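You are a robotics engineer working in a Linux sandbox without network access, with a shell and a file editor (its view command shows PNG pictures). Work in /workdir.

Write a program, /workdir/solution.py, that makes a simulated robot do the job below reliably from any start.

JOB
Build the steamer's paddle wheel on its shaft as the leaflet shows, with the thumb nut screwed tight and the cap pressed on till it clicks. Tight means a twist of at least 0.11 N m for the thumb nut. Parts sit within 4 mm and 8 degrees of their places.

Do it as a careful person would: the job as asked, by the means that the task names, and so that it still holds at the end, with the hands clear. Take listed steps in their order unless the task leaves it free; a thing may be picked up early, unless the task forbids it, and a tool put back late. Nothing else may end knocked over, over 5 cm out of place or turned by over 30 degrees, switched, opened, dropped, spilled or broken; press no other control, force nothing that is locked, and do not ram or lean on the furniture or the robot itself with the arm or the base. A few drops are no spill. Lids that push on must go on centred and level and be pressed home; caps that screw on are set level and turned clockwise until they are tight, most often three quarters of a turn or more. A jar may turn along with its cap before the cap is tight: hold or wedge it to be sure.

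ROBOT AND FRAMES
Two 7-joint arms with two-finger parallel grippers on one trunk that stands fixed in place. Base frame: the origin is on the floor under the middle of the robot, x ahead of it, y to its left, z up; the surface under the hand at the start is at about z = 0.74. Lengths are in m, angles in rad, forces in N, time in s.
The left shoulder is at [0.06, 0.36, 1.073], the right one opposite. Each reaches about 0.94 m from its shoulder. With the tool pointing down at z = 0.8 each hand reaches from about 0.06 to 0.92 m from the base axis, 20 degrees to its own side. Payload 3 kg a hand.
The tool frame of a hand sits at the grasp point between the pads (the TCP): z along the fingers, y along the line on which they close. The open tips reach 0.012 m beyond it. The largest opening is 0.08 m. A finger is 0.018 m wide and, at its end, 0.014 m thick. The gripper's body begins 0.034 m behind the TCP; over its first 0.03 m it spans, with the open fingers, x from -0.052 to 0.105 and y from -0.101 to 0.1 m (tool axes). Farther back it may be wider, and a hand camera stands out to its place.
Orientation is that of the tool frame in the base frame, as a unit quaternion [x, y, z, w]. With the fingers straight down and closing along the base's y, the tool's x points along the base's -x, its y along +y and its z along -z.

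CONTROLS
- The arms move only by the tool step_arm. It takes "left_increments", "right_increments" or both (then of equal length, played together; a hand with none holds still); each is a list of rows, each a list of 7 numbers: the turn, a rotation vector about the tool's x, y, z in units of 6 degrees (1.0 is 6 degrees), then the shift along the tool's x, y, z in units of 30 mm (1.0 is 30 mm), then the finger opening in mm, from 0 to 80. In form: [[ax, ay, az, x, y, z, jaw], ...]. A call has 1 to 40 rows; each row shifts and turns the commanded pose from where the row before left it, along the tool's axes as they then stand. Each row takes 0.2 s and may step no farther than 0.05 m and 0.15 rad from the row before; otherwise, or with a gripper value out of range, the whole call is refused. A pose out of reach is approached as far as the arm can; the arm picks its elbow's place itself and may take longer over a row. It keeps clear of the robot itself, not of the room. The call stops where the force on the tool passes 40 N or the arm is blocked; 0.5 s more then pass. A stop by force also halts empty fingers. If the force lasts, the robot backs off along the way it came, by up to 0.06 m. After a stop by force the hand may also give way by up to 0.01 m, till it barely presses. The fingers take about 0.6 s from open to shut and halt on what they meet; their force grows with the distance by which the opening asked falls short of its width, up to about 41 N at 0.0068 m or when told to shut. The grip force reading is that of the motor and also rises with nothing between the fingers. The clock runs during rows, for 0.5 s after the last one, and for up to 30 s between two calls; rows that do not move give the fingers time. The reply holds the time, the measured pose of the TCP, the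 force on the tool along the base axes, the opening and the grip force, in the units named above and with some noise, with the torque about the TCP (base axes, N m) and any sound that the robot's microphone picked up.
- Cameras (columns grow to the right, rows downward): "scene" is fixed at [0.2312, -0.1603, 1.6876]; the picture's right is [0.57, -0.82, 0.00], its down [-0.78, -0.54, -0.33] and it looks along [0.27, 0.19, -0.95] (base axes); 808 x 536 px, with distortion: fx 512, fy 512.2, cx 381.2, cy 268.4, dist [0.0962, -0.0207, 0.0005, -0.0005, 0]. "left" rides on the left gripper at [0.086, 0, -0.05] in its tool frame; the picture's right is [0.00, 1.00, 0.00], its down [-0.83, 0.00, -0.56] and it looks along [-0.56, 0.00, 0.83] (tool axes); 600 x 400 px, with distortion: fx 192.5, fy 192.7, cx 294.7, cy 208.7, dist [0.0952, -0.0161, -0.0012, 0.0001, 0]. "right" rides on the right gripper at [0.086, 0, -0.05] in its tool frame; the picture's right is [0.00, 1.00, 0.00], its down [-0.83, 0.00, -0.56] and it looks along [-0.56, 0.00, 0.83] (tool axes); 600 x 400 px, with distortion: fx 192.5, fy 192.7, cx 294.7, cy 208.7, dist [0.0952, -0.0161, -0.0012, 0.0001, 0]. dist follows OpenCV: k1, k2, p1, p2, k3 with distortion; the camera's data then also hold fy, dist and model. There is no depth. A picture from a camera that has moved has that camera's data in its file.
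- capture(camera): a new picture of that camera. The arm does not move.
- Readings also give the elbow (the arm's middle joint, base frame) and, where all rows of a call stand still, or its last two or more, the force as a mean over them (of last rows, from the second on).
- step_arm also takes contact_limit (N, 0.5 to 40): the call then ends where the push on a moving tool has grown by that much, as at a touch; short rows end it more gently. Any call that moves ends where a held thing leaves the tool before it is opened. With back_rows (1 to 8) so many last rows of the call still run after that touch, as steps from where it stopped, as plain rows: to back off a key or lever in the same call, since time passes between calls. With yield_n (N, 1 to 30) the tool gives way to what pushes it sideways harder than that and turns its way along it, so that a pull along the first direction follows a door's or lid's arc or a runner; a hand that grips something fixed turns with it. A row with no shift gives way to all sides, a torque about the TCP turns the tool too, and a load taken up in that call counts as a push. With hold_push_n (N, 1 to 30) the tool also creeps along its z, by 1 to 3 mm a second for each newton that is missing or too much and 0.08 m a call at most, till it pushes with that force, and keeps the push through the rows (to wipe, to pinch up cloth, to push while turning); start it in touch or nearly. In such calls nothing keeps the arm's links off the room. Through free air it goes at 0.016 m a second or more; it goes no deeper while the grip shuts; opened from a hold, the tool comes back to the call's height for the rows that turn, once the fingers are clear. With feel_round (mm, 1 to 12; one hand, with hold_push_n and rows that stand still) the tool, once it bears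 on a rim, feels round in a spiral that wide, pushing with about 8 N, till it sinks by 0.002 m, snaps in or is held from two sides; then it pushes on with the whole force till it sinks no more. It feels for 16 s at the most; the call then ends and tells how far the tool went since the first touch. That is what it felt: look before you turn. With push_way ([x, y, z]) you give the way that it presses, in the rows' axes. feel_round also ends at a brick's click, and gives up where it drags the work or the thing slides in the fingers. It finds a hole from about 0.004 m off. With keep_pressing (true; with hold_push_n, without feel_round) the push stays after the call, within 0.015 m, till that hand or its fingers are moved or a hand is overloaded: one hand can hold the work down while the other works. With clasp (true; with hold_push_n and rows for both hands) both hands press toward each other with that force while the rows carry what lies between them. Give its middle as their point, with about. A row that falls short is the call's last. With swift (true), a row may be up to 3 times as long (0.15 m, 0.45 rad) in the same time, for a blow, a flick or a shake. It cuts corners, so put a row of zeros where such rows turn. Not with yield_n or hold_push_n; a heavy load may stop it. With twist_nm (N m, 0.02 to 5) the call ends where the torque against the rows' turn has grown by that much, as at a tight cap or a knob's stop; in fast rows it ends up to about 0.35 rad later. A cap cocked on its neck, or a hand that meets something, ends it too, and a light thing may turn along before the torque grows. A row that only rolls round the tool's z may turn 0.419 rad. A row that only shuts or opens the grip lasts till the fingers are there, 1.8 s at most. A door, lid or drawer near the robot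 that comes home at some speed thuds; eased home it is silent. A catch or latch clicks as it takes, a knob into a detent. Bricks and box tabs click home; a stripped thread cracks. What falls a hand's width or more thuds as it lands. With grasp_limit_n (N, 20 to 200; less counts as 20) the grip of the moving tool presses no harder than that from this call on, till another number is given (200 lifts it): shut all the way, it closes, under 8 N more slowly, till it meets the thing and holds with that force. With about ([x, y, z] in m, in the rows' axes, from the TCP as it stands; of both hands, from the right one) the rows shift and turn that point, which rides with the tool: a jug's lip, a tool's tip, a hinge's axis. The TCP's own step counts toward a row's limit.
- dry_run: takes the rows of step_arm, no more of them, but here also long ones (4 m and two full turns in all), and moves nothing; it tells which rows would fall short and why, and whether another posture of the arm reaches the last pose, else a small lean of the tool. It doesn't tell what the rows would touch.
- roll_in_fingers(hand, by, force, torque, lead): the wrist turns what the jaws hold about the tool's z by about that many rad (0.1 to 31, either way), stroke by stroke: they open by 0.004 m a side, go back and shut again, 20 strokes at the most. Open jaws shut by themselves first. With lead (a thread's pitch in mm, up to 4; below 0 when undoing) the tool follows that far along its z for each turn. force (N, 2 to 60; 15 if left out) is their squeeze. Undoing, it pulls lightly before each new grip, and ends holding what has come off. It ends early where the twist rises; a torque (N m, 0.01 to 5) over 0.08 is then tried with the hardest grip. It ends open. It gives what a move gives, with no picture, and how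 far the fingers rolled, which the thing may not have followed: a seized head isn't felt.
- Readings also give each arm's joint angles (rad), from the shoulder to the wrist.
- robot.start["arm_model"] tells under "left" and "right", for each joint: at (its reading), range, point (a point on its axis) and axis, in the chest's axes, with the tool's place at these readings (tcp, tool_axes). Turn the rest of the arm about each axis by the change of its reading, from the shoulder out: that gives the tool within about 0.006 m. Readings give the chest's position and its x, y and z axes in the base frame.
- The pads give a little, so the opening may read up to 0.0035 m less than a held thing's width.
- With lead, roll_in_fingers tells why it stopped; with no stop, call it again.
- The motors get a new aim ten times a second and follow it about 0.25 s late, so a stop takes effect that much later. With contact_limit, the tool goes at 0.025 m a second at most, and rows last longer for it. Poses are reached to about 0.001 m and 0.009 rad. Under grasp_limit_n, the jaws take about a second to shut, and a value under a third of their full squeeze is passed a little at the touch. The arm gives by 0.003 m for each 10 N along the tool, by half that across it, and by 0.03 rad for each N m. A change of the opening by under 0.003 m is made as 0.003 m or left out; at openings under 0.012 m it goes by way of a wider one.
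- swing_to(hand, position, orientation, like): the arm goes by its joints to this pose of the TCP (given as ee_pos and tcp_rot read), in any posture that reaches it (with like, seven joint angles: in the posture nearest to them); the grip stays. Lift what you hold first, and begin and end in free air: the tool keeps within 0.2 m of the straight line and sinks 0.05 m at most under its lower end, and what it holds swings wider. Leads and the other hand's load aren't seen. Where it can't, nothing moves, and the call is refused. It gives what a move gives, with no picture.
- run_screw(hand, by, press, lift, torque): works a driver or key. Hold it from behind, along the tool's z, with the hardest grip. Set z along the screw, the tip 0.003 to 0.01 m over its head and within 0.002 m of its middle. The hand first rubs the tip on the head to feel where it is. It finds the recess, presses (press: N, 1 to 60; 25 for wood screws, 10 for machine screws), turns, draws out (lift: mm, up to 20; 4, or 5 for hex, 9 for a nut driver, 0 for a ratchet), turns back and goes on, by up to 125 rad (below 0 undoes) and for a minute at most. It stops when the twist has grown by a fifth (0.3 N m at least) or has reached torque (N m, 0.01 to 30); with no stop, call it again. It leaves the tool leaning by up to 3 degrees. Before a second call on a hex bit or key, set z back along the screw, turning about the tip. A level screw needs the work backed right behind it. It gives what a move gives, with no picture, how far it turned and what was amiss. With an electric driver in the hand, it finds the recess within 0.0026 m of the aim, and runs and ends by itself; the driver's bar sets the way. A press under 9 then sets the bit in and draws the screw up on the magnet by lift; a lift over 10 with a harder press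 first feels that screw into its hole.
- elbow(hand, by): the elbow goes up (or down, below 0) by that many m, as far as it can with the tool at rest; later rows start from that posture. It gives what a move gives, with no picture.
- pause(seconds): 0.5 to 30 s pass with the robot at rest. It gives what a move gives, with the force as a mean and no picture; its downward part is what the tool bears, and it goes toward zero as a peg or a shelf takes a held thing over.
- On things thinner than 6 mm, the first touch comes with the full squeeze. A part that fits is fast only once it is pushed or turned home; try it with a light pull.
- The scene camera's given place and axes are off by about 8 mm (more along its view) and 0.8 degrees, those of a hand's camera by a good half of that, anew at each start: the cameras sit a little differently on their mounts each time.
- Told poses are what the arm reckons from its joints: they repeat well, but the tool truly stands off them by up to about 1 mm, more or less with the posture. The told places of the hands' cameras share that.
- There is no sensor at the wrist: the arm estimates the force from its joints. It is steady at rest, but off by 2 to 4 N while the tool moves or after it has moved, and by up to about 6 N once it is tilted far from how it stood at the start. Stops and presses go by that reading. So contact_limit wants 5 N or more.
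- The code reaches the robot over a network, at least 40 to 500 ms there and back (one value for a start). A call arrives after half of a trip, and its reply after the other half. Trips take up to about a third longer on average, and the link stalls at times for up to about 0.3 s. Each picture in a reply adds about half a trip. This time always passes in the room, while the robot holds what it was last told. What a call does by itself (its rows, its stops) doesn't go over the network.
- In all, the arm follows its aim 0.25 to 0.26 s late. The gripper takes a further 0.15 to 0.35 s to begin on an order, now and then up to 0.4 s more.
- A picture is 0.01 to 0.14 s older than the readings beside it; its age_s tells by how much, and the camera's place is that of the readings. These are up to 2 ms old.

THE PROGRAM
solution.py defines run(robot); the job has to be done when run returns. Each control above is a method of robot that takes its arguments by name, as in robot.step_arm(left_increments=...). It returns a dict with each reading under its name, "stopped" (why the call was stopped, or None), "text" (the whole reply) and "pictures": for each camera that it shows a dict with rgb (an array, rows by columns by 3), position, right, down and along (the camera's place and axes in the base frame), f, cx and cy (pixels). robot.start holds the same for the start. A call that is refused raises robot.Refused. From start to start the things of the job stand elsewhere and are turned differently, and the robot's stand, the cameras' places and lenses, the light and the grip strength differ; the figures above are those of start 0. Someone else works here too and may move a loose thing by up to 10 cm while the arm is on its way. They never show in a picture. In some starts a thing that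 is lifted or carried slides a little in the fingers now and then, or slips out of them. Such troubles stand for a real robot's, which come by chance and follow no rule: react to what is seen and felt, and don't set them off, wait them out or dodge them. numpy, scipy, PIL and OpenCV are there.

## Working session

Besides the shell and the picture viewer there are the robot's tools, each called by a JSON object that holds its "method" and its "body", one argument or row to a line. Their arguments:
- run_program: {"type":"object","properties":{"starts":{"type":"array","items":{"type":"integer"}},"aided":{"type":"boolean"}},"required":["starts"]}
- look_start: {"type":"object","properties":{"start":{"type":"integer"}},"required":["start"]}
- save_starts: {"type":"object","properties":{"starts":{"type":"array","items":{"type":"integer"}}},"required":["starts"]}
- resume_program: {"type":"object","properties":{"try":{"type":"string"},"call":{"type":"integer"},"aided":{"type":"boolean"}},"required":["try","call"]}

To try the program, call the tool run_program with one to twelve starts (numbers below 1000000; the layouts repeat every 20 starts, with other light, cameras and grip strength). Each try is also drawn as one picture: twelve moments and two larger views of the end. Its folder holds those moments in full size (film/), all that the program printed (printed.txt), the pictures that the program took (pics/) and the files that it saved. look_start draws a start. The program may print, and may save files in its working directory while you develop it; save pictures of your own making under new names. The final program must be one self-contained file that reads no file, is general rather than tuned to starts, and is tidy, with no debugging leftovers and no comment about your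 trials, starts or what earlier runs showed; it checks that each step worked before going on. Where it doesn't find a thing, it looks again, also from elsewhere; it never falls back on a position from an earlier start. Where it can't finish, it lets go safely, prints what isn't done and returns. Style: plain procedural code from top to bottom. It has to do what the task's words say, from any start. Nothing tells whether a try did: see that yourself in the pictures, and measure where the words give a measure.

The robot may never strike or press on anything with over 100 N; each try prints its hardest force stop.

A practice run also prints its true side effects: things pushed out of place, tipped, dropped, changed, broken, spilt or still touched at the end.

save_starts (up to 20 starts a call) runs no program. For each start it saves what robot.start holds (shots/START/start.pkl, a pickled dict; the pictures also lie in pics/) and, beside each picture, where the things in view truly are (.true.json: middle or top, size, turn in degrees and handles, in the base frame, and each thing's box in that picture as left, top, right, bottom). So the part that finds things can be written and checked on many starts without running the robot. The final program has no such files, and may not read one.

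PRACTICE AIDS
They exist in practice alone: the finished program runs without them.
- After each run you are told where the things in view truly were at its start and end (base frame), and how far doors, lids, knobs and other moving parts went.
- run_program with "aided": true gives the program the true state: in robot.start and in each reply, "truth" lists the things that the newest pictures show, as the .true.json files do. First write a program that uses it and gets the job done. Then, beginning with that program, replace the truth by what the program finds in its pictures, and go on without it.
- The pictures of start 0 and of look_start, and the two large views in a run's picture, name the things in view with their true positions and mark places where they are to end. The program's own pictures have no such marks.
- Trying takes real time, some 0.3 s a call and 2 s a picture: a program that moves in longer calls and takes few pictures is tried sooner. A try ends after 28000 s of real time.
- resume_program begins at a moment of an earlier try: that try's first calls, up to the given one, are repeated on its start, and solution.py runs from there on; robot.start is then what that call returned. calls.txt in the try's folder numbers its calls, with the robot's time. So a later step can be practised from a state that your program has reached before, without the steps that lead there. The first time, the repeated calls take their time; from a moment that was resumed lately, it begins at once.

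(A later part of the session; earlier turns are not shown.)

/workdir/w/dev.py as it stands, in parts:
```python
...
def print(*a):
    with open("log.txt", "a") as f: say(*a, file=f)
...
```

{"method": "run_program", "body": {
  "starts": [632,633,634,635,636,637,638,639,640,641]
}}

```text
start 632: the program ran to its end; ended at 1069 s after 449 calls; force stops 0; side effects: none; picture: runs/043_start632/film.png
truly, at the start (base frame, m): wheel shaft stand middle [0.638, 0.055, 0.827], turned -90.0 degrees; wheel rim middle [0.432, 0.093, 0.758], turned -173.0 degrees; wheel rim middle [0.462, 0.27, 0.758], turned 163.0 degrees; spacer sleeve middle [0.655, -0.024, 0.773], turned -68.0 degrees; paddle board middle [0.435, -0.126, 0.787], turned -90.0 degrees; paddle board middle [0.495, -0.126, 0.787], turned -90.0 degrees; paddle board middle [0.555, -0.126, 0.787], turned -90.0 degrees; paddle board middle [0.615, -0.126, 0.787], turned -90.0 degrees; paddle board middle [0.435, -0.198, 0.787], turned -90.0 degrees; paddle board middle [0.495, -0.198, 0.787], turned -90.0 degrees; paddle board middle [0.555, -0.198, 0.787], turned -90.0 degrees; paddle board middle [0.615, -0.198, 0.787], turned -90.0 degrees; belt pulley middle [0.391, -0.024, 0.755], turned 18.0 degrees; thrust collar middle [0.4, -0.127, 0.754], turned 49.0 degrees; thumb nut middle [0.655, 0.141, 0.756], turned -77.0 degrees; shaft cap middle [0.547, -0.037, 0.757], turned -142.0 degrees
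truly, at the end (base frame, m): wheel shaft stand middle [0.639, 0.053, 0.827], turned 72.0 degrees; wheel rim middle [0.639, 0.054, 0.784], turned -17.0 degrees; wheel rim middle [0.639, 0.054, 0.85], turned 73.0 degrees; spacer sleeve middle [0.638, 0.054, 0.817], turned 63.0 degrees; paddle board middle [0.624, 0.008, 0.811], turned -107.0 degrees; paddle board middle [0.596, 0.031, 0.811], turned -152.0 degrees; paddle board middle [0.661, 0.011, 0.811], turned -62.0 degrees; paddle board middle [0.681, 0.076, 0.811], turned 28.0 degrees; paddle board middle [0.593, 0.068, 0.811], turned 163.0 degrees; paddle board middle [0.616, 0.096, 0.811], turned 118.0 degrees; paddle board middle [0.684, 0.039, 0.811], turned -17.0 degrees; paddle board middle [0.653, 0.099, 0.811], turned 73.0 degrees; belt pulley middle [0.639, 0.054, 0.865], turned -18.0 degrees; thrust collar middle [0.639, 0.054, 0.876], turned 136.0 degrees; thumb nut middle [0.639, 0.053, 0.889], turned -170.0 degrees; shaft cap middle [0.639, 0.053, 0.905], turned 6.0 degrees
The paddle wheel is built.

start 633: the program ran to its end; ended at 981 s after 420 calls; force stops 0; side effects: none; picture: runs/043_start633/film.png
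truly, at the start (base frame, m): wheel shaft stand middle [0.647, -0.004, 0.827], turned -87.0 degrees; wheel rim middle [0.553, 0.219, 0.758], turned -87.0 degrees; wheel rim middle [0.728, 0.211, 0.758], turned -169.0 degrees; spacer sleeve middle [0.721, 0.024, 0.773], turned 107.0 degrees; paddle board middle [0.561, -0.199, 0.787], turned -87.0 degrees; paddle board middle [0.621, -0.196, 0.787], turned -87.0 degrees; paddle board middle [0.681, -0.193, 0.787], turned -87.0 degrees; paddle board middle [0.741, -0.19, 0.787], turned -87.0 degrees; paddle board middle [0.565, -0.271, 0.787], turned -87.0 degrees; paddle board middle [0.625, -0.268, 0.787], turned -87.0 degrees; paddle board middle [0.685, -0.265, 0.787], turned -87.0 degrees; paddle board middle [0.744, -0.262, 0.787], turned -87.0 degrees; belt pulley middle [0.51, -0.036, 0.755], turned -75.0 degrees; thrust collar middle [0.75, 0.073, 0.754], turned -116.0 degrees; thumb nut middle [0.725, -0.066, 0.756], turned -172.0 degrees; shaft cap middle [0.514, -0.18, 0.757], turned 86.0 degrees
truly, at the end (base frame, m): wheel shaft stand middle [0.644, -0.005, 0.827], turned 117.0 degrees; wheel rim middle [0.644, -0.005, 0.85], turned -153.0 degrees; wheel rim middle [0.644, -0.005, 0.784], turned 27.0 degrees; spacer sleeve middle [0.644, -0.005, 0.817], turned 47.0 degrees; paddle board middle [0.602, -0.027, 0.811], turned -153.0 degrees; paddle board middle [0.666, -0.047, 0.811], turned -63.0 degrees; paddle board middle [0.687, 0.018, 0.811], turned 27.0 degrees; paddle board middle [0.622, 0.038, 0.811], turned 117.0 degrees; paddle board middle [0.63, -0.05, 0.811], turned -108.0 degrees; paddle board middle [0.69, -0.019, 0.811], turned -18.0 degrees; paddle board middle [0.659, 0.041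, 0.811], turned 72.0 degrees; paddle board middle [0.599, 0.01, 0.811], turned 163.0 degrees; belt pulley middle [0.644, -0.005, 0.865], turned 117.0 degrees; thrust collar middle [0.645, -0.005, 0.876], turned 168.0 degrees; thumb nut middle [0.644, -0.005, 0.889], turned 80.0 degrees; shaft cap middle [0.644, -0.005, 0.905], turned 158.0 degrees
The paddle wheel is built.

start 634: the program ran to its end; ended at 827 s after 378 calls; force stops 0; side effects: none; picture: runs/043_start634/film.png
truly, at the start (base frame, m): wheel shaft stand middle [0.579, 0.117, 0.827], turned 172.0 degrees; wheel rim middle [0.519, 0.29, 0.758], turned -93.0 degrees; wheel rim middle [0.663, 0.276, 0.758], turned -83.0 degrees; spacer sleeve middle [0.671, 0.074, 0.773], turned 78.0 degrees; paddle board middle [0.488, -0.127, 0.787], turned -93.0 degrees; paddle board middle [0.548, -0.13, 0.787], turned -93.0 degrees; paddle board middle [0.608, -0.132, 0.787], turned -93.0 degrees; paddle board middle [0.668, -0.135, 0.787], turned -93.0 degrees; paddle board middle [0.485, -0.199, 0.787], turned -93.0 degrees; paddle board middle [0.545, -0.202, 0.787], turned -93.0 degrees; paddle board middle [0.605, -0.204, 0.787], turned -93.0 degrees; paddle board middle [0.665, -0.207, 0.787], turned -93.0 degrees; belt pulley middle [0.456, 0.087, 0.755], turned -109.0 degrees; thrust collar middle [0.571, -0.016, 0.754], turned 98.0 degrees; thumb nut middle [0.477, 0.173, 0.756], turned 6.0 degrees; shaft cap middle [0.446, -0.144, 0.757], turned 18.0 degrees
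truly, at the end (base frame, m): wheel shaft stand middle [0.578, 0.116, 0.827], turned -20.0 degrees; wheel rim middle [0.577, 0.116, 0.85], turned -109.0 degrees; wheel rim middle [0.577, 0.116, 0.784], turned 71.0 degrees; spacer sleeve middle [0.577, 0.116, 0.817], turned -102.0 degrees; paddle board middle [0.534, 0.095, 0.811], turned -154.0 degrees; paddle board middle [0.598, 0.072, 0.811], turned -64.0 degrees; paddle board middle [0.623, 0.1, 0.811], turned -19.0 degrees; paddle board middle [0.557, 0.159, 0.811], turned 116.0 degrees; paddle board middle [0.532, 0.131, 0.811], turned 161.0 degrees; paddle board middle [0.562, 0.07, 0.811], turned -109.0 degrees; paddle board middle [0.621, 0.136, 0.811], turned 26.0 degrees; paddle board middle [0.593, 0.161, 0.811], turned 71.0 degrees; belt pulley middle [0.578, 0.116, 0.865], turned 161.0 degrees; thrust collar middle [0.577, 0.116, 0.876], turned 79.0 degrees; thumb nut middle [0.578, 0.116, 0.889], turned 77.0 degrees; shaft cap middle [0.578, 0.116, 0.905], turned 104.0 degrees
The paddle wheel is built.

start 635: the program ran to its end; ended at 836 s after 381 calls; force stops 0; side effects: none; picture: runs/043_start635/film.png
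truly, at the start (base frame, m): wheel shaft stand middle [0.602, 0.049, 0.827], turned 95.0 degrees; wheel rim middle [0.499, 0.306, 0.758], turned -91.0 degrees; wheel rim middle [0.667, 0.32, 0.758], turned -21.0 degrees; spacer sleeve middle [0.708, 0.114, 0.773], turned -9.0 degrees; paddle board middle [0.481, -0.111, 0.787], turned -91.0 degrees; paddle board middle [0.541, -0.112, 0.787], turned -91.0 degrees; paddle board middle [0.601, -0.113, 0.787], turned -91.0 degrees; paddle board middle [0.661, -0.114, 0.787], turned -91.0 degrees; paddle board middle [0.48, -0.183, 0.787], turned -91.0 degrees; paddle board middle [0.54, -0.184, 0.787], turned -91.0 degrees; paddle board middle [0.6, -0.185, 0.787], turned -91.0 degrees; paddle board middle [0.66, -0.186, 0.787], turned -91.0 degrees; belt pulley middle [0.448, 0.128, 0.755], turned 40.0 degrees; thrust collar middle [0.472, 0.061, 0.754], turned -171.0 degrees; thumb nut middle [0.506, 0.14, 0.756], turned 98.0 degrees; shaft cap middle [0.7, -0.132, 0.757], turned 44.0 degrees
truly, at the end (base frame, m): wheel shaft stand middle [0.601, 0.049, 0.827], turned -57.0 degrees; wheel rim middle [0.601, 0.049, 0.784], turned 125.0 degrees; wheel rim middle [0.601, 0.049, 0.85], turned -56.0 degrees; spacer sleeve middle [0.6, 0.049, 0.817], turned -140.0 degrees; paddle board middle [0.561, 0.022, 0.811], turned -146.0 degrees; paddle board middle [0.628, 0.009, 0.811], turned -56.0 degrees; paddle board middle [0.648, 0.04, 0.811], turned -11.0 degrees; paddle board middle [0.64, 0.076, 0.811], turned 35.0 degrees; paddle board middle [0.592, 0.002, 0.811], turned -101.0 degrees; paddle board middle [0.574, 0.089, 0.811], turned 124.0 degrees; paddle board middle [0.61, 0.096, 0.811], turned 79.0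 degrees; paddle board middle [0.553, 0.058, 0.811], turned 169.0 degrees; belt pulley middle [0.601, 0.049, 0.865], turned -56.0 degrees; thrust collar middle [0.601, 0.049, 0.876], turned 118.0 degrees; thumb nut middle [0.601, 0.049, 0.889], turned 57.0 degrees; shaft cap middle [0.601, 0.049, 0.905], turned 124.0 degrees
The paddle wheel is built.

start 636: the program ran to its end; ended at 889 s after 420 calls; force stops 0; side effects: none; picture: runs/043_start636/film.png
truly, at the start (base frame, m): wheel shaft stand middle [0.67, 0.075, 0.827], turned -91.0 degrees; wheel rim middle [0.589, 0.304, 0.758], turned -91.0 degrees; wheel rim middle [0.733, 0.294, 0.758], turned -81.0 degrees; spacer sleeve middle [0.595, 0.094, 0.773], turned -113.0 degrees; paddle board middle [0.573, -0.114, 0.787], turned -91.0 degrees; paddle board middle [0.633, -0.115, 0.787], turned -91.0 degrees; paddle board middle [0.693, -0.115, 0.787], turned -91.0 degrees; paddle board middle [0.753, -0.116, 0.787], turned -91.0 degrees; paddle board middle [0.572, -0.186, 0.787], turned -91.0 degrees; paddle board middle [0.632, -0.187, 0.787], turned -91.0 degrees; paddle board middle [0.692, -0.187, 0.787], turned -91.0 degrees; paddle board middle [0.752, -0.188, 0.787], turned -91.0 degrees; belt pulley middle [0.569, 0.166, 0.755], turned -11.0 degrees; thrust collar middle [0.794, 0.003, 0.754], turned -11.0 degrees; thumb nut middle [0.703, -0.004, 0.756], turned -150.0 degrees; shaft cap middle [0.795, -0.064, 0.757], turned -101.0 degrees
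truly, at the end (base frame, m): wheel shaft stand middle [0.671, 0.078, 0.827], turned 78.0 degrees; wheel rim middle [0.671, 0.079, 0.85], turned -102.0 degrees; wheel rim middle [0.671, 0.078, 0.784], turned 79.0 degrees; spacer sleeve middle [0.671, 0.079, 0.817], turned -4.0 degrees; paddle board middle [0.624, 0.088, 0.811], turned 168.0 degrees; paddle board middle [0.631, 0.052, 0.811], turned -147.0 degrees; paddle board middle [0.718, 0.069, 0.811], turned -12.0 degrees; paddle board middle [0.645, 0.119, 0.811], turned 123.0 degrees; paddle board middle [0.662, 0.032, 0.811], turned -102.0 degrees; paddle board middle [0.698, 0.039, 0.811], turned -57.0 degrees; paddle board middle [0.681, 0.126, 0.811], turned 78.0 degrees; paddle board middle [0.711, 0.105, 0.811], turned 33.0 degrees; belt pulley middle [0.671, 0.079, 0.865], turned -12.0 degrees; thrust collar middle [0.671, 0.079, 0.876], turned -42.0 degrees; thumb nut middle [0.671, 0.078, 0.889], turned 170.0 degrees; shaft cap middle [0.671, 0.078, 0.905], turned -23.0 degrees
The paddle wheel is built.

start 637: the program ran to its end; ended at 1290 s after 556 calls; force stops 0; side effects: none; picture: runs/043_start637/film.png
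truly, at the start (base frame, m): wheel shaft stand middle [0.528, -0.017, 0.827], turned 171.0 degrees; wheel rim middle [0.441, 0.241, 0.758], turned -90.0 degrees; wheel rim middle [0.585, 0.233, 0.758], turned -80.0 degrees; spacer sleeve middle [0.652, 0.129, 0.773], turned -18.0 degrees; paddle board middle [0.428, -0.176, 0.787], turned -90.0 degrees; paddle board middle [0.488, -0.177, 0.787], turned -90.0 degrees; paddle board middle [0.548, -0.177, 0.787], turned -90.0 degrees; paddle board middle [0.608, -0.177, 0.787], turned -90.0 degrees; paddle board middle [0.427, -0.248, 0.787], turned -90.0 degrees; paddle board middle [0.487, -0.249, 0.787], turned -90.0 degrees; paddle board middle [0.547, -0.249, 0.787], turned -90.0 degrees; paddle board middle [0.607, -0.249, 0.787], turned -90.0 degrees; belt pulley middle [0.429, -0.06, 0.755], turned 34.0 degrees; thrust collar middle [0.618, 0.06, 0.754], turned 172.0 degrees; thumb nut middle [0.645, -0.064, 0.756], turned 171.0 degrees; shaft cap middle [0.653, 0.019, 0.757], turned -100.0 degrees
truly, at the end (base frame, m): wheel shaft stand middle [0.529, -0.016, 0.827], turned -161.0 degrees; wheel rim middle [0.529, -0.016, 0.85], turned -160.0 degrees; wheel rim middle [0.529, -0.016, 0.784], turned -70.0 degrees; spacer sleeve middle [0.529, -0.016, 0.817], turned -32.0 degrees; paddle board middle [0.512, 0.029, 0.811], turned -70.0 degrees; paddle board middle [0.485, 0.004, 0.811], turned -25.0 degrees; paddle board middle [0.549, 0.027, 0.811], turned 65.0 degrees; paddle board middle [0.545, -0.061, 0.811], turned -70.0 degrees; paddle board middle [0.508, -0.059, 0.811], turned -115.0 degrees; paddle board middle [0.484, -0.032, 0.811], turned -160.0 degrees; paddle board middle [0.572,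 -0.036, 0.811], turned -25.0 degrees; paddle board middle [0.574, 0.0, 0.811], turned 20.0 degrees; belt pulley middle [0.529, -0.016, 0.865], turned 20.0 degrees; thrust collar middle [0.529, -0.016, 0.876], turned 162.0 degrees; thumb nut middle [0.529, -0.016, 0.889], turned -139.0 degrees; shaft cap middle [0.529, -0.016, 0.905], turned 10.0 degrees
Setback: the paddle has left the fingers.
Setback: the pulley is not where it was.
The paddle wheel is built.

start 638: the program ran to its end; ended at 910 s after 420 calls; force stops 0; side effects: none; picture: runs/043_start638/film.png
truly, at the start (base frame, m): wheel shaft stand middle [0.655, -0.096, 0.827], turned 27.0 degrees; wheel rim middle [0.534, 0.179, 0.758], turned -84.0 degrees; wheel rim middle [0.679, 0.186, 0.758], turned -74.0 degrees; spacer sleeve middle [0.537, -0.028, 0.773], turned -177.0 degrees; paddle board middle [0.565, -0.238, 0.787], turned -84.0 degrees; paddle board middle [0.625, -0.232, 0.787], turned -84.0 degrees; paddle board middle [0.684, -0.226, 0.787], turned -84.0 degrees; paddle board middle [0.744, -0.22, 0.787], turned -84.0 degrees; paddle board middle [0.572, -0.31, 0.787], turned -84.0 degrees; paddle board middle [0.632, -0.303, 0.787], turned -84.0 degrees; paddle board middle [0.692, -0.297, 0.787], turned -84.0 degrees; paddle board middle [0.751, -0.291, 0.787], turned -84.0 degrees; belt pulley middle [0.752, 0.062, 0.755], turned 66.0 degrees; thrust collar middle [0.688, 0.021, 0.754], turned 118.0 degrees; thumb nut middle [0.519, -0.08, 0.756], turned 177.0 degrees; shaft cap middle [0.596, -0.19, 0.757], turned -179.0 degrees
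truly, at the end (base frame, m): wheel shaft stand middle [0.655, -0.099, 0.827], turned -79.0 degrees; wheel rim middle [0.655, -0.099, 0.85], turned -79.0 degrees; wheel rim middle [0.655, -0.099, 0.784], turned -169.0 degrees; spacer sleeve middle [0.655, -0.099, 0.817], turned 89.0 degrees; paddle board middle [0.694, -0.126, 0.811], turned -34.0 degrees; paddle board middle [0.664, -0.146, 0.811], turned -80.0 degrees; paddle board middle [0.607, -0.108, 0.811], turned -169.0 degrees; paddle board middle [0.702, -0.09, 0.811], turned 11.0 degrees; paddle board middle [0.646, -0.052, 0.811], turned 101.0 degrees; paddle board middle [0.682, -0.06, 0.811], turned 56.0 degrees; paddle board middle [0.615, -0.072, 0.811], turned 145.0 degrees; paddle board middle [0.628, -0.139, 0.811], turned -124.0 degrees; belt pulley middle [0.655, -0.099, 0.865], turned 11.0 degrees; thrust collar middle [0.655, -0.099, 0.876], turned 129.0 degrees; thumb nut middle [0.655, -0.099, 0.889], turned 98.0 degrees; shaft cap middle [0.655, -0.099, 0.905], turned 162.0 degrees
The paddle wheel is built.

start 639: the program ran to its end; ended at 901 s after 419 calls; force stops 0; side effects: none; picture: runs/043_start639/film.png
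truly, at the start (base frame, m): wheel shaft stand middle [0.619, 0.115, 0.827], turned -21.0 degrees; wheel rim middle [0.514, 0.347, 0.758], turned -91.0 degrees; wheel rim middle [0.658, 0.335, 0.758], turned -81.0 degrees; spacer sleeve middle [0.644, 0.23, 0.773], turned 148.0 degrees; paddle board middle [0.492, -0.071, 0.787], turned -91.0 degrees; paddle board middle [0.551, -0.072, 0.787], turned -91.0 degrees; paddle board middle [0.611, -0.074, 0.787], turned -91.0 degrees; paddle board middle [0.671, -0.075, 0.787], turned -91.0 degrees; paddle board middle [0.49, -0.143, 0.787], turned -91.0 degrees; paddle board middle [0.55, -0.144, 0.787], turned -91.0 degrees; paddle board middle [0.61, -0.146, 0.787], turned -91.0 degrees; paddle board middle [0.67, -0.147, 0.787], turned -91.0 degrees; belt pulley middle [0.494, 0.15, 0.755], turned -175.0 degrees; thrust collar middle [0.709, 0.182, 0.754], turned 63.0 degrees; thumb nut middle [0.573, 0.025, 0.756], turned 156.0 degrees; shaft cap middle [0.486, 0.036, 0.757], turned -125.0 degrees
truly, at the end (base frame, m): wheel shaft stand middle [0.62, 0.115, 0.827], turned 145.0 degrees; wheel rim middle [0.62, 0.115, 0.85], turned -123.0 degrees; wheel rim middle [0.62, 0.115, 0.784], turned -32.0 degrees; spacer sleeve middle [0.62, 0.115, 0.817], turned -44.0 degrees; paddle board middle [0.58, 0.141, 0.811], turned 147.0 degrees; paddle board middle [0.631, 0.068, 0.811], turned -78.0 degrees; paddle board middle [0.661, 0.089, 0.811], turned -33.0 degrees; paddle board middle [0.61, 0.162, 0.811], turned 102.0 degrees; paddle board middle [0.573, 0.105, 0.811], turned -168.0 degrees; paddle board middle [0.594, 0.074, 0.811], turned -123.0 degrees; paddle board middle [0.667, 0.125, 0.811], turned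 12.0 degrees; paddle board middle [0.646, 0.155, 0.811], turned 57.0 degrees; belt pulley middle [0.62, 0.115, 0.865], turned 146.0 degrees; thrust collar middle [0.62, 0.115, 0.876], turned -15.0 degrees; thumb nut middle [0.62, 0.115, 0.889], turned 17.0 degrees; shaft cap middle [0.62, 0.115, 0.905], turned 142.0 degrees
The paddle wheel is built.

start 640: the program ran to its end; ended at 955 s after 393 calls; force stops 0; side effects: none; picture: runs/043_start640/film.png
truly, at the start (base frame, m): wheel shaft stand middle [0.503, 0.006, 0.827], turned -46.0 degrees; wheel rim middle [0.465, 0.251, 0.758], turned -93.0 degrees; wheel rim middle [0.608, 0.236, 0.758], turned -83.0 degrees; spacer sleeve middle [0.514, 0.104, 0.773], turned 153.0 degrees; paddle board middle [0.432, -0.166, 0.787], turned -93.0 degrees; paddle board middle [0.492, -0.169, 0.787], turned -93.0 degrees; paddle board middle [0.552, -0.172, 0.787], turned -93.0 degrees; paddle board middle [0.612, -0.175, 0.787], turned -93.0 degrees; paddle board middle [0.429, -0.238, 0.787], turned -93.0 degrees; paddle board middle [0.489, -0.241, 0.787], turned -93.0 degrees; paddle board middle [0.549, -0.244, 0.787], turned -93.0 degrees; paddle board middle [0.609, -0.247, 0.787], turned -93.0 degrees; belt pulley middle [0.652, 0.051, 0.755], turned 119.0 degrees; thrust collar middle [0.398, 0.072, 0.754], turned -35.0 degrees; thumb nut middle [0.614, -0.131, 0.756], turned -5.0 degrees; shaft cap middle [0.582, 0.128, 0.757], turned -81.0 degrees
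truly, at the end (base frame, m): wheel shaft stand middle [0.516, 0.001, 0.827], turned -140.0 degrees; wheel rim middle [0.516, 0.001, 0.784], turned 130.0 degrees; wheel rim middle [0.516, 0.001, 0.85], turned -140.0 degrees; spacer sleeve middle [0.516, 0.001, 0.817], turned 58.0 degrees; paddle board middle [0.552, 0.032, 0.811], turned 39.0 degrees; paddle board middle [0.485, 0.038, 0.811], turned 130.0 degrees; paddle board middle [0.468, 0.005, 0.811], turned 175.0 degrees; paddle board middle [0.511, -0.046, 0.811], turned -96.0 degrees; paddle board middle [0.563, -0.003, 0.811], turned -4.0 degrees; paddle board middle [0.52, 0.049, 0.811], turned 85.0 degrees; paddle board middle [0.546, -0.036, 0.811], turned -50.0 degrees; paddle board middle [0.479, -0.03, 0.811], turned -140.0 degrees; belt pulley middle [0.516, 0.001, 0.865], turned 130.0 degrees; thrust collar middle [0.516, 0.001, 0.876], turned -99.0 degrees; thumb nut middle [0.516, 0.001, 0.889], turned -10.0 degrees; shaft cap middle [0.516, 0.001, 0.905], turned -11.0 degrees
The paddle wheel is built.

start 641: the program ran to its end; ended at 877 s after 409 calls; force stops 0; side effects: none; picture: runs/043_start641/film.png
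truly, at the start (base frame, m): wheel shaft stand middle [0.634, 0.162, 0.827], turned 9.0 degrees; wheel rim middle [0.472, 0.377, 0.758], turned -89.0 degrees; wheel rim middle [0.64, 0.369, 0.758], turned 79.0 degrees; spacer sleeve middle [0.472, 0.252, 0.773], turned -21.0 degrees; paddle board middle [0.509, -0.06, 0.787], turned -89.0 degrees; paddle board middle [0.569, -0.059, 0.787], turned -89.0 degrees; paddle board middle [0.629, -0.059, 0.787], turned -89.0 degrees; paddle board middle [0.689, -0.058, 0.787], turned -89.0 degrees; paddle board middle [0.51, -0.132, 0.787], turned -89.0 degrees; paddle board middle [0.57, -0.131, 0.787], turned -89.0 degrees; paddle board middle [0.63, -0.131, 0.787], turned -89.0 degrees; paddle board middle [0.69, -0.13, 0.787], turned -89.0 degrees; belt pulley middle [0.487, 0.092, 0.755], turned 146.0 degrees; thrust collar middle [0.642, 0.246, 0.754], turned 14.0 degrees; thumb nut middle [0.464, 0.157, 0.756], turned -10.0 degrees; shaft cap middle [0.524, 0.16, 0.757], turned -133.0 degrees
truly, at the end (base frame, m): wheel shaft stand middle [0.635, 0.161, 0.827], turned 179.0 degrees; wheel rim middle [0.635, 0.161, 0.85], turned 179.0 degrees; wheel rim middle [0.635, 0.161, 0.784], turned 179.0 degrees; spacer sleeve middle [0.635, 0.162, 0.817], turned 159.0 degrees; paddle board middle [0.601, 0.196, 0.811], turned 134.0 degrees; paddle board middle [0.634, 0.114, 0.811], turned -91.0 degrees; paddle board middle [0.668, 0.127, 0.811], turned -46.0 degrees; paddle board middle [0.635, 0.21, 0.811], turned 89.0 degrees; paddle board middle [0.587, 0.162, 0.811], turned 179.0 degrees; paddle board middle [0.6, 0.128, 0.811], turned -136.0 degrees; paddle board middle [0.683, 0.161, 0.811], turned -1.0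 degrees; paddle board middle [0.669, 0.195, 0.811], turned 44.0 degrees; belt pulley middle [0.635, 0.161, 0.865], turned 89.0 degrees; thrust collar middle [0.635, 0.161, 0.876], turned -17.0 degrees; thumb nut middle [0.635, 0.161, 0.889], turned -26.0 degrees; shaft cap middle [0.635, 0.161, 0.905], turned -134.0 degrees
The paddle wheel is built.
```

View /workdir/runs/043_start637/film.png

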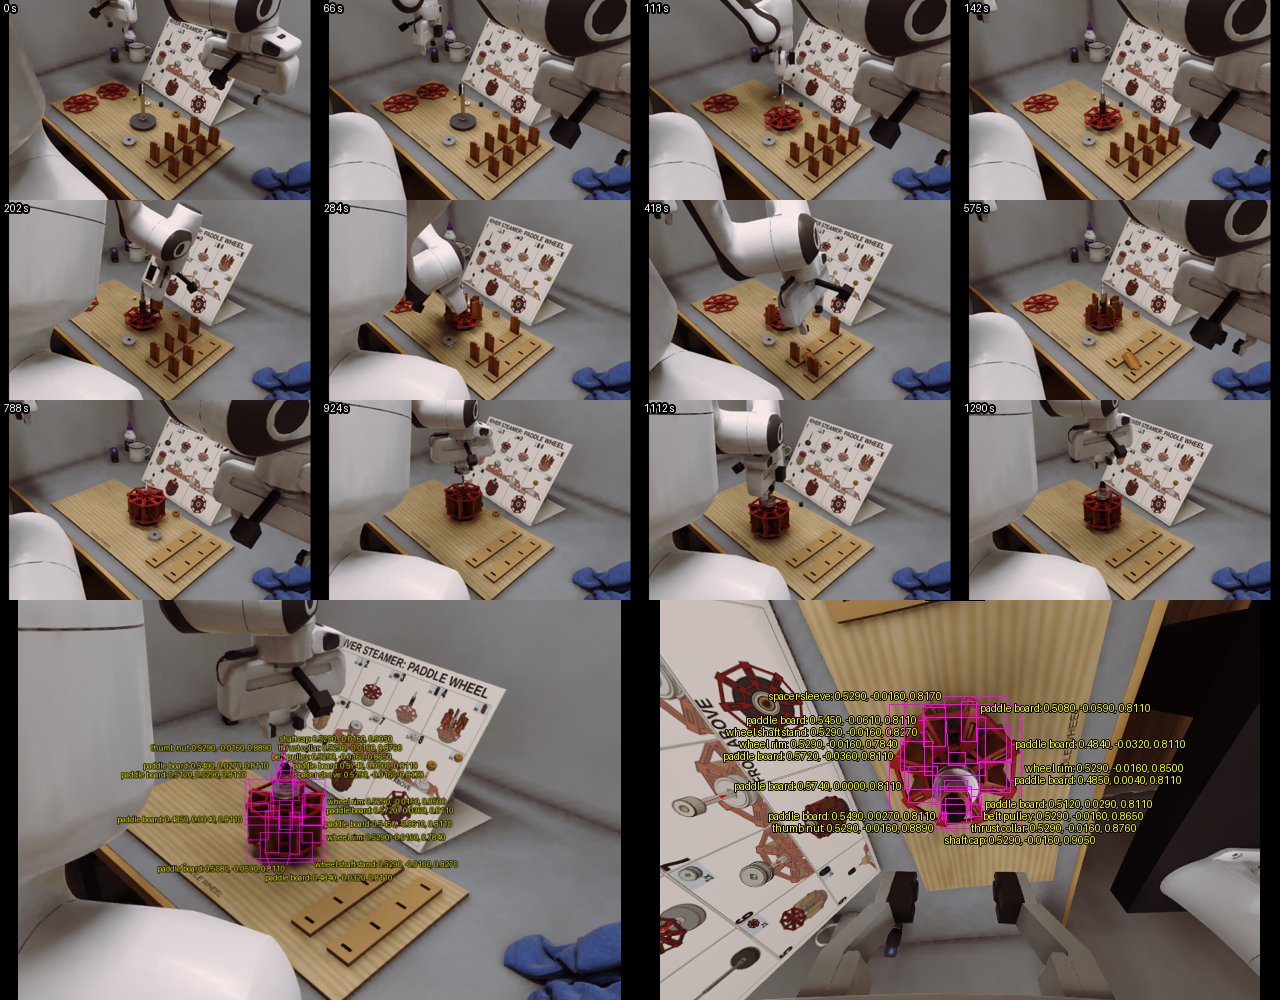

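```bash
cd /workdir/runs/043_start637; ls pics | grep png | tr '\n' ' '; echo; cat /workdir/w/pf.py; grep -n "has left the fingers\|is not where it was" /workdir/solution.py; sed -n 1,30p /workdir/solution.py
```

```text
000_left.png 000_right.png 000_scene.png 003_left.png 007_right.png 013_right.png 016_right.png 020_right.png 026_left.png 029_left.png 033_left.png 038_left.png 041_left.png 049_left.png 051_left.png 059_left.png 064_left.png 067_left.png 074_left.png 077_left.png 083_left.png 090_right.png 094_right.png 101_right.png 104_right.png 106_right.png 111_right.png 116_right.png 120_right.png 126_right.png 129_right.png 131_right.png 136_right.png 141_right.png 144_right.png 151_right.png 154_right.png 156_right.png 161_right.png 166_right.png 169_right.png 176_right.png 178_right.png 180_right.png 186_right.png 190_right.png 194_right.png 203_right.png 206_right.png 210_right.png 215_left.png 218_left.png 222_left.png 228_right.png 232_right.png 237_right.png 242_right.png 246_right.png 251_right.png 255_right.png 258_right.png 265_right.png 267_right.png 269_right.png 274_right.png 281_left.png 284_left.png 290_left.png 292_left.png 295_left.png 300_left.png 306_right.png 309_right.png 316_right.png 318_right.png 320_right.png 325_right.png 332_left.png 337_left.png 348_right.png 351_right.png 359_left.png 369_left.png 375_right.png 377_right.png 379_right.png 384_right.png 388_right.png 392_right.png 397_left.png 400_left.png 407_left.png 409_left.png 414_left.png 418_left.png 428_left.png 432_left.png 438_right.png 441_right.png 444_right.png 450_left.png 453_left.png 456_left.png 462_right.png 466_right.png 470_right.png 475_right.png 484_right.png 488_right.png 491_right.png 497_right.png 499_right.png 505_right.png 509_right.png 522_right.png 526_right.png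 529_right.png 535_right.png 537_right.png 542_right.png 546_right.png 550_right.png 556_right.png 558_right.png 571_right.png 574_right.png 578_right.png 582_right.png 588_right.png 590_right.png 598_right.png 608_right.png 
"""pf.py run file-number ... : pictures by file number"""
import sys,glob,cv2,numpy as np
ims=[]
for a in sys.argv[2:]:
    f=glob.glob(f'/workdir/runs/{sys.argv[1]}/pics/{int(a):03d}_*t.png')[0]; im=cv2.resize(cv2.imread(f)[40:360,90:510],None,fx=1.2,fy=1.2,interpolation=cv2.INTER_CUBIC); cv2.putText(im,a,(5,20),0,0.6,(0,255,0)); ims.append(im)
ims+=[ims[0]*0]*(-len(ims)%3)
cv2.imwrite('a.png',np.vstack([np.hstack(ims[i:i+3]) for i in range(0,len(ims),3)]))
1350:        raise Setback("the stand is not where it was")
1440:        raise Setback(f"the {kind} is not where it was")
1512:        raise Setback("the paddle has left the fingers")
1553:        raise Setback(f"the {part['kind']} has left the fingers")
1563:        raise Setback("the stand is not where it was")
1685:        raise Setback("the stand is not where it was")
1702:        raise Setback("the stand is not where it was")
"""Builds the steamer's paddle wheel on its shaft.

The hand cameras find the board and the parts by fitting the parts' shapes to the edges in their pictures. The parts
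then go on in the leaflet's order: rim, sleeve, eight paddles, second rim, pulley, collar, thumb nut and cap. Each is
steered onto its seat by pictures and checked there; one that was moved or has fallen is searched for and taken again.
"""
from itertools import product

import cv2
import numpy as np
from scipy.spatial import cKDTree
from scipy.spatial.distance import cdist
from scipy.spatial.transform import Rotation

MM = 0.001
DEG = np.pi / 180


# ---------------------------------------------------------------- poses

def frame(p=(0, 0, 0), yaw=0.0):
    """An upright pose as a 4 x 4 matrix."""
    pose = np.eye(4)
    pose[:2, :2] = [[np.cos(yaw), -np.sin(yaw)], [np.sin(yaw), np.cos(yaw)]]
    pose[:3, 3] = p
    return pose


def twist(v):
    """The pose that shifts by v[:3] and turns by the rotation vector v[3:]."""
```

```bash
cd /workdir; grep -n -i "paddle" solution.py | head -40; cd w; python3 pf.py 043_start637 176 178 180 186 190 194 203 206 210
```

```text
1:"""Builds the steamer's paddle wheel on its shaft.
4:then go on in the leaflet's order: rim, sleeve, eight paddles, second rim, pulley, collar, thumb nut and cap. Each is
174:    "paddle": shape([box(-17, 17, -2.5, 2.5, 6, 66), loft((TAB_END, 0), (TAB, 2), (TAB, 70), (TAB_END, 72))]),
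190:FITTINGS += [("paddle", place) for place in RACK_PLACES]
730:         "paddle": ((), 0, (-0.7, 0.42, -0.3), (0.9, 0.2, 0.25)),
735:ANGULAR = ("wheel", "rim", "paddle", "pulley")
852:    """Finds how each camera sits on its hand, from the open fingertips and from the board with its racked paddles."""
956:def sight_rack(views, paddle):
957:    """Places a racked paddle by the racks and all the paddles in them, as one seen edge on tells too little."""
962:    paddle["pose"] = kit["pose"] @ paddle["place"]
963:    fit(views, [loosen(paddle, 0, 0.3, 0, 0, 0, 0)], others(paddle), reaches=(2, 1.5))
964:    return paddle["match"] > 0.55
992:TWO_ENDED = ("paddle", "sleeve", "pulley", "collar")
1160:    guesses = [np.r_[spot, BOARD_Z + 0.01] for _, spot in likely_spots(thing, views)] if kind != "paddle" else []
1186:    if kind not in ("rim", "paddle"):
1191:    stands = (kind != "paddle" and tilt_of(pose) < 12 * DEG and abs(pose[2, 3] - BOARD_Z) < 3.5 * MM
1206:GRIP = {"rim": (20, 25, 90), "sleeve": (49, 22, 0), "paddle": (62, 5, 180), "pulley": (14.5, 44, 90),
1210:DEPTH = {"rim": (105, 116), "sleeve": (76, 114), "paddle": (26.8, 28.2), "pulley": (110.5, 116),
1223:    turns = {"paddle": (0, 180), "rim": np.arange(22.5, 360, 45)}.get(kind, np.arange(0, 360, 15))
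1224:    leans = {"paddle": [LEAN], "rim": [0]}.get(kind, [0, LEAN, -LEAN])
1232:    point, leans = (0, 0, top - min(0.014, 0.3 * top)), np.arange(-90 if kind == "paddle" else -180, 21, 10)
1234:             "width": 34 if kind == "paddle" and turn % 180 else GRIP[kind][1],
1235:             "cost": 4 + (kind != "paddle") * max(0, -45 - lean) / 4}
1236:            for turn in range(0, 360, 90 if kind == "paddle" else 180) for lean in leans]
1278:            slanting = slant_holds(kind) if kind != "paddle" and riding(part) else []
1291:        usual, weight = ("left" if hold["aside"] else "right", 2) if kind == "paddle" else (ARM["busy"], 0.3)
1411:    points, grips = obstacles(WORLD["wheel"]), [seat_pose(slot) @ top_hold("paddle", np.pi, LEAN) for slot in SLOTS]
1493:    """Passes a paddle that is held from its side to the other hand, which takes its free end in the usual way."""
1496:    hold = max(both_ends("paddle", top_holds("paddle")),
1512:        raise Setback("the paddle has left the fingers")
1517:        raise Setback("the other hand did not get the paddle")
1526:    if part["kind"] == "paddle":
1558:    if part["kind"] == "paddle" and (slid or part["fallen"]):
1603:    entry = seat[2, 3] + 6 * MM if kind == "paddle" else SHAFT_TIP
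1604:    stages = [(0.03, 0.035), (0.014, 0.01), (0.004, 0.005)][kind != "paddle":]
1613:    for nudge in np.array([0, 0, 1, -1, 2, -2]) * (1.2 if kind == "paddle" else 0.7) * MM:
1635:    if kind == "paddle":
1669:    """A paddle that leans sideways in its slot."""
1670:    return item("paddle", seat_pose(slot) @ twist([0, 0, 5 * MM, lean, 0, 0]) @ frame((0, 0, -5 * MM)))
1674:    """How far the paddle in this slot is seen to lean, and how clearly it is seen."""
```

View /workdir/w/a.png

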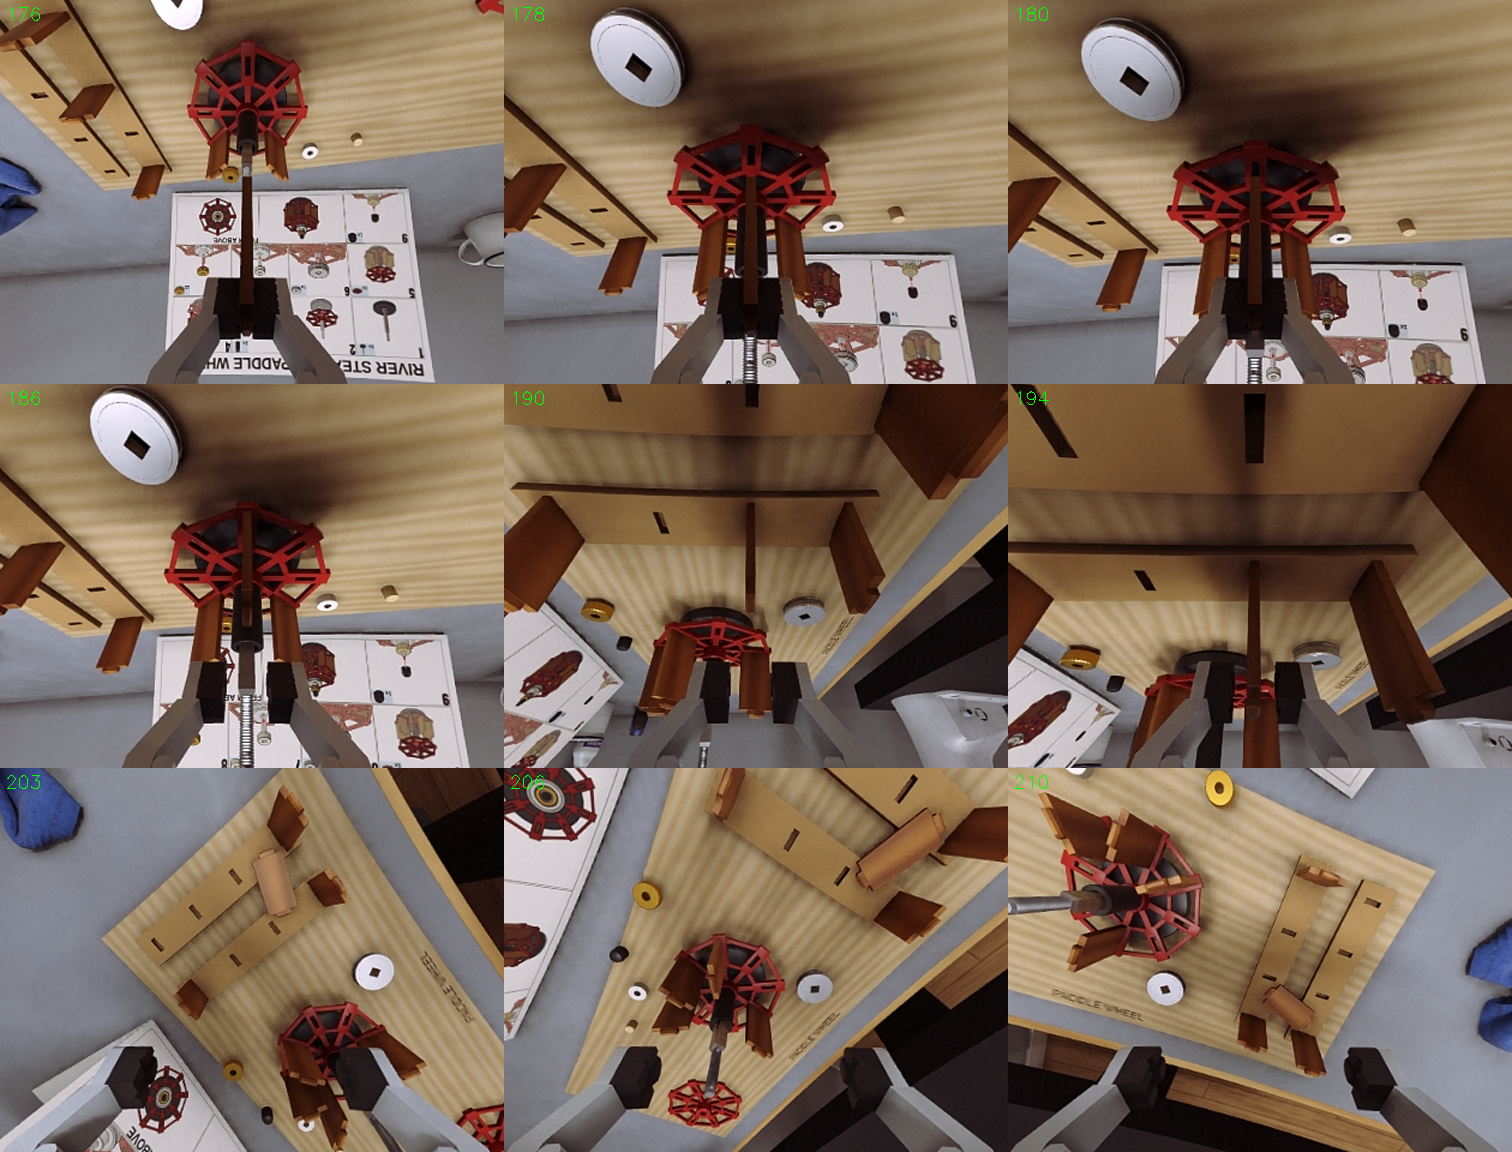

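```bash
cd /workdir; cmp solution.py runs/043_start641/solution.py && echo "unchanged since the last tries"; grep -nE "open\(|imread|imwrite|pickle|np\.load|truth|TODO" solution.py; python3 -c "import ast;ast.parse(open('solution.py').read());print('parses')"; grep -H "Setback" runs/042_*/printed.txt runs/043_*/printed.txt; grep -l "is built" runs/042_*/printed.txt runs/043_*/printed.txt | wc -l
```

```text
unchanged since the last tries
parses
runs/042_start622/printed.txt:Setback: the stand has not come to its new place.
runs/042_start624/printed.txt:Setback: the rim has left the fingers.
runs/042_start631/printed.txt:Setback: the rim has left the fingers.
runs/042_start631/printed.txt:Setback: the stand has not come to its new place.
runs/043_start637/printed.txt:Setback: the paddle has left the fingers.
runs/043_start637/printed.txt:Setback: the pulley is not where it was.
20
```

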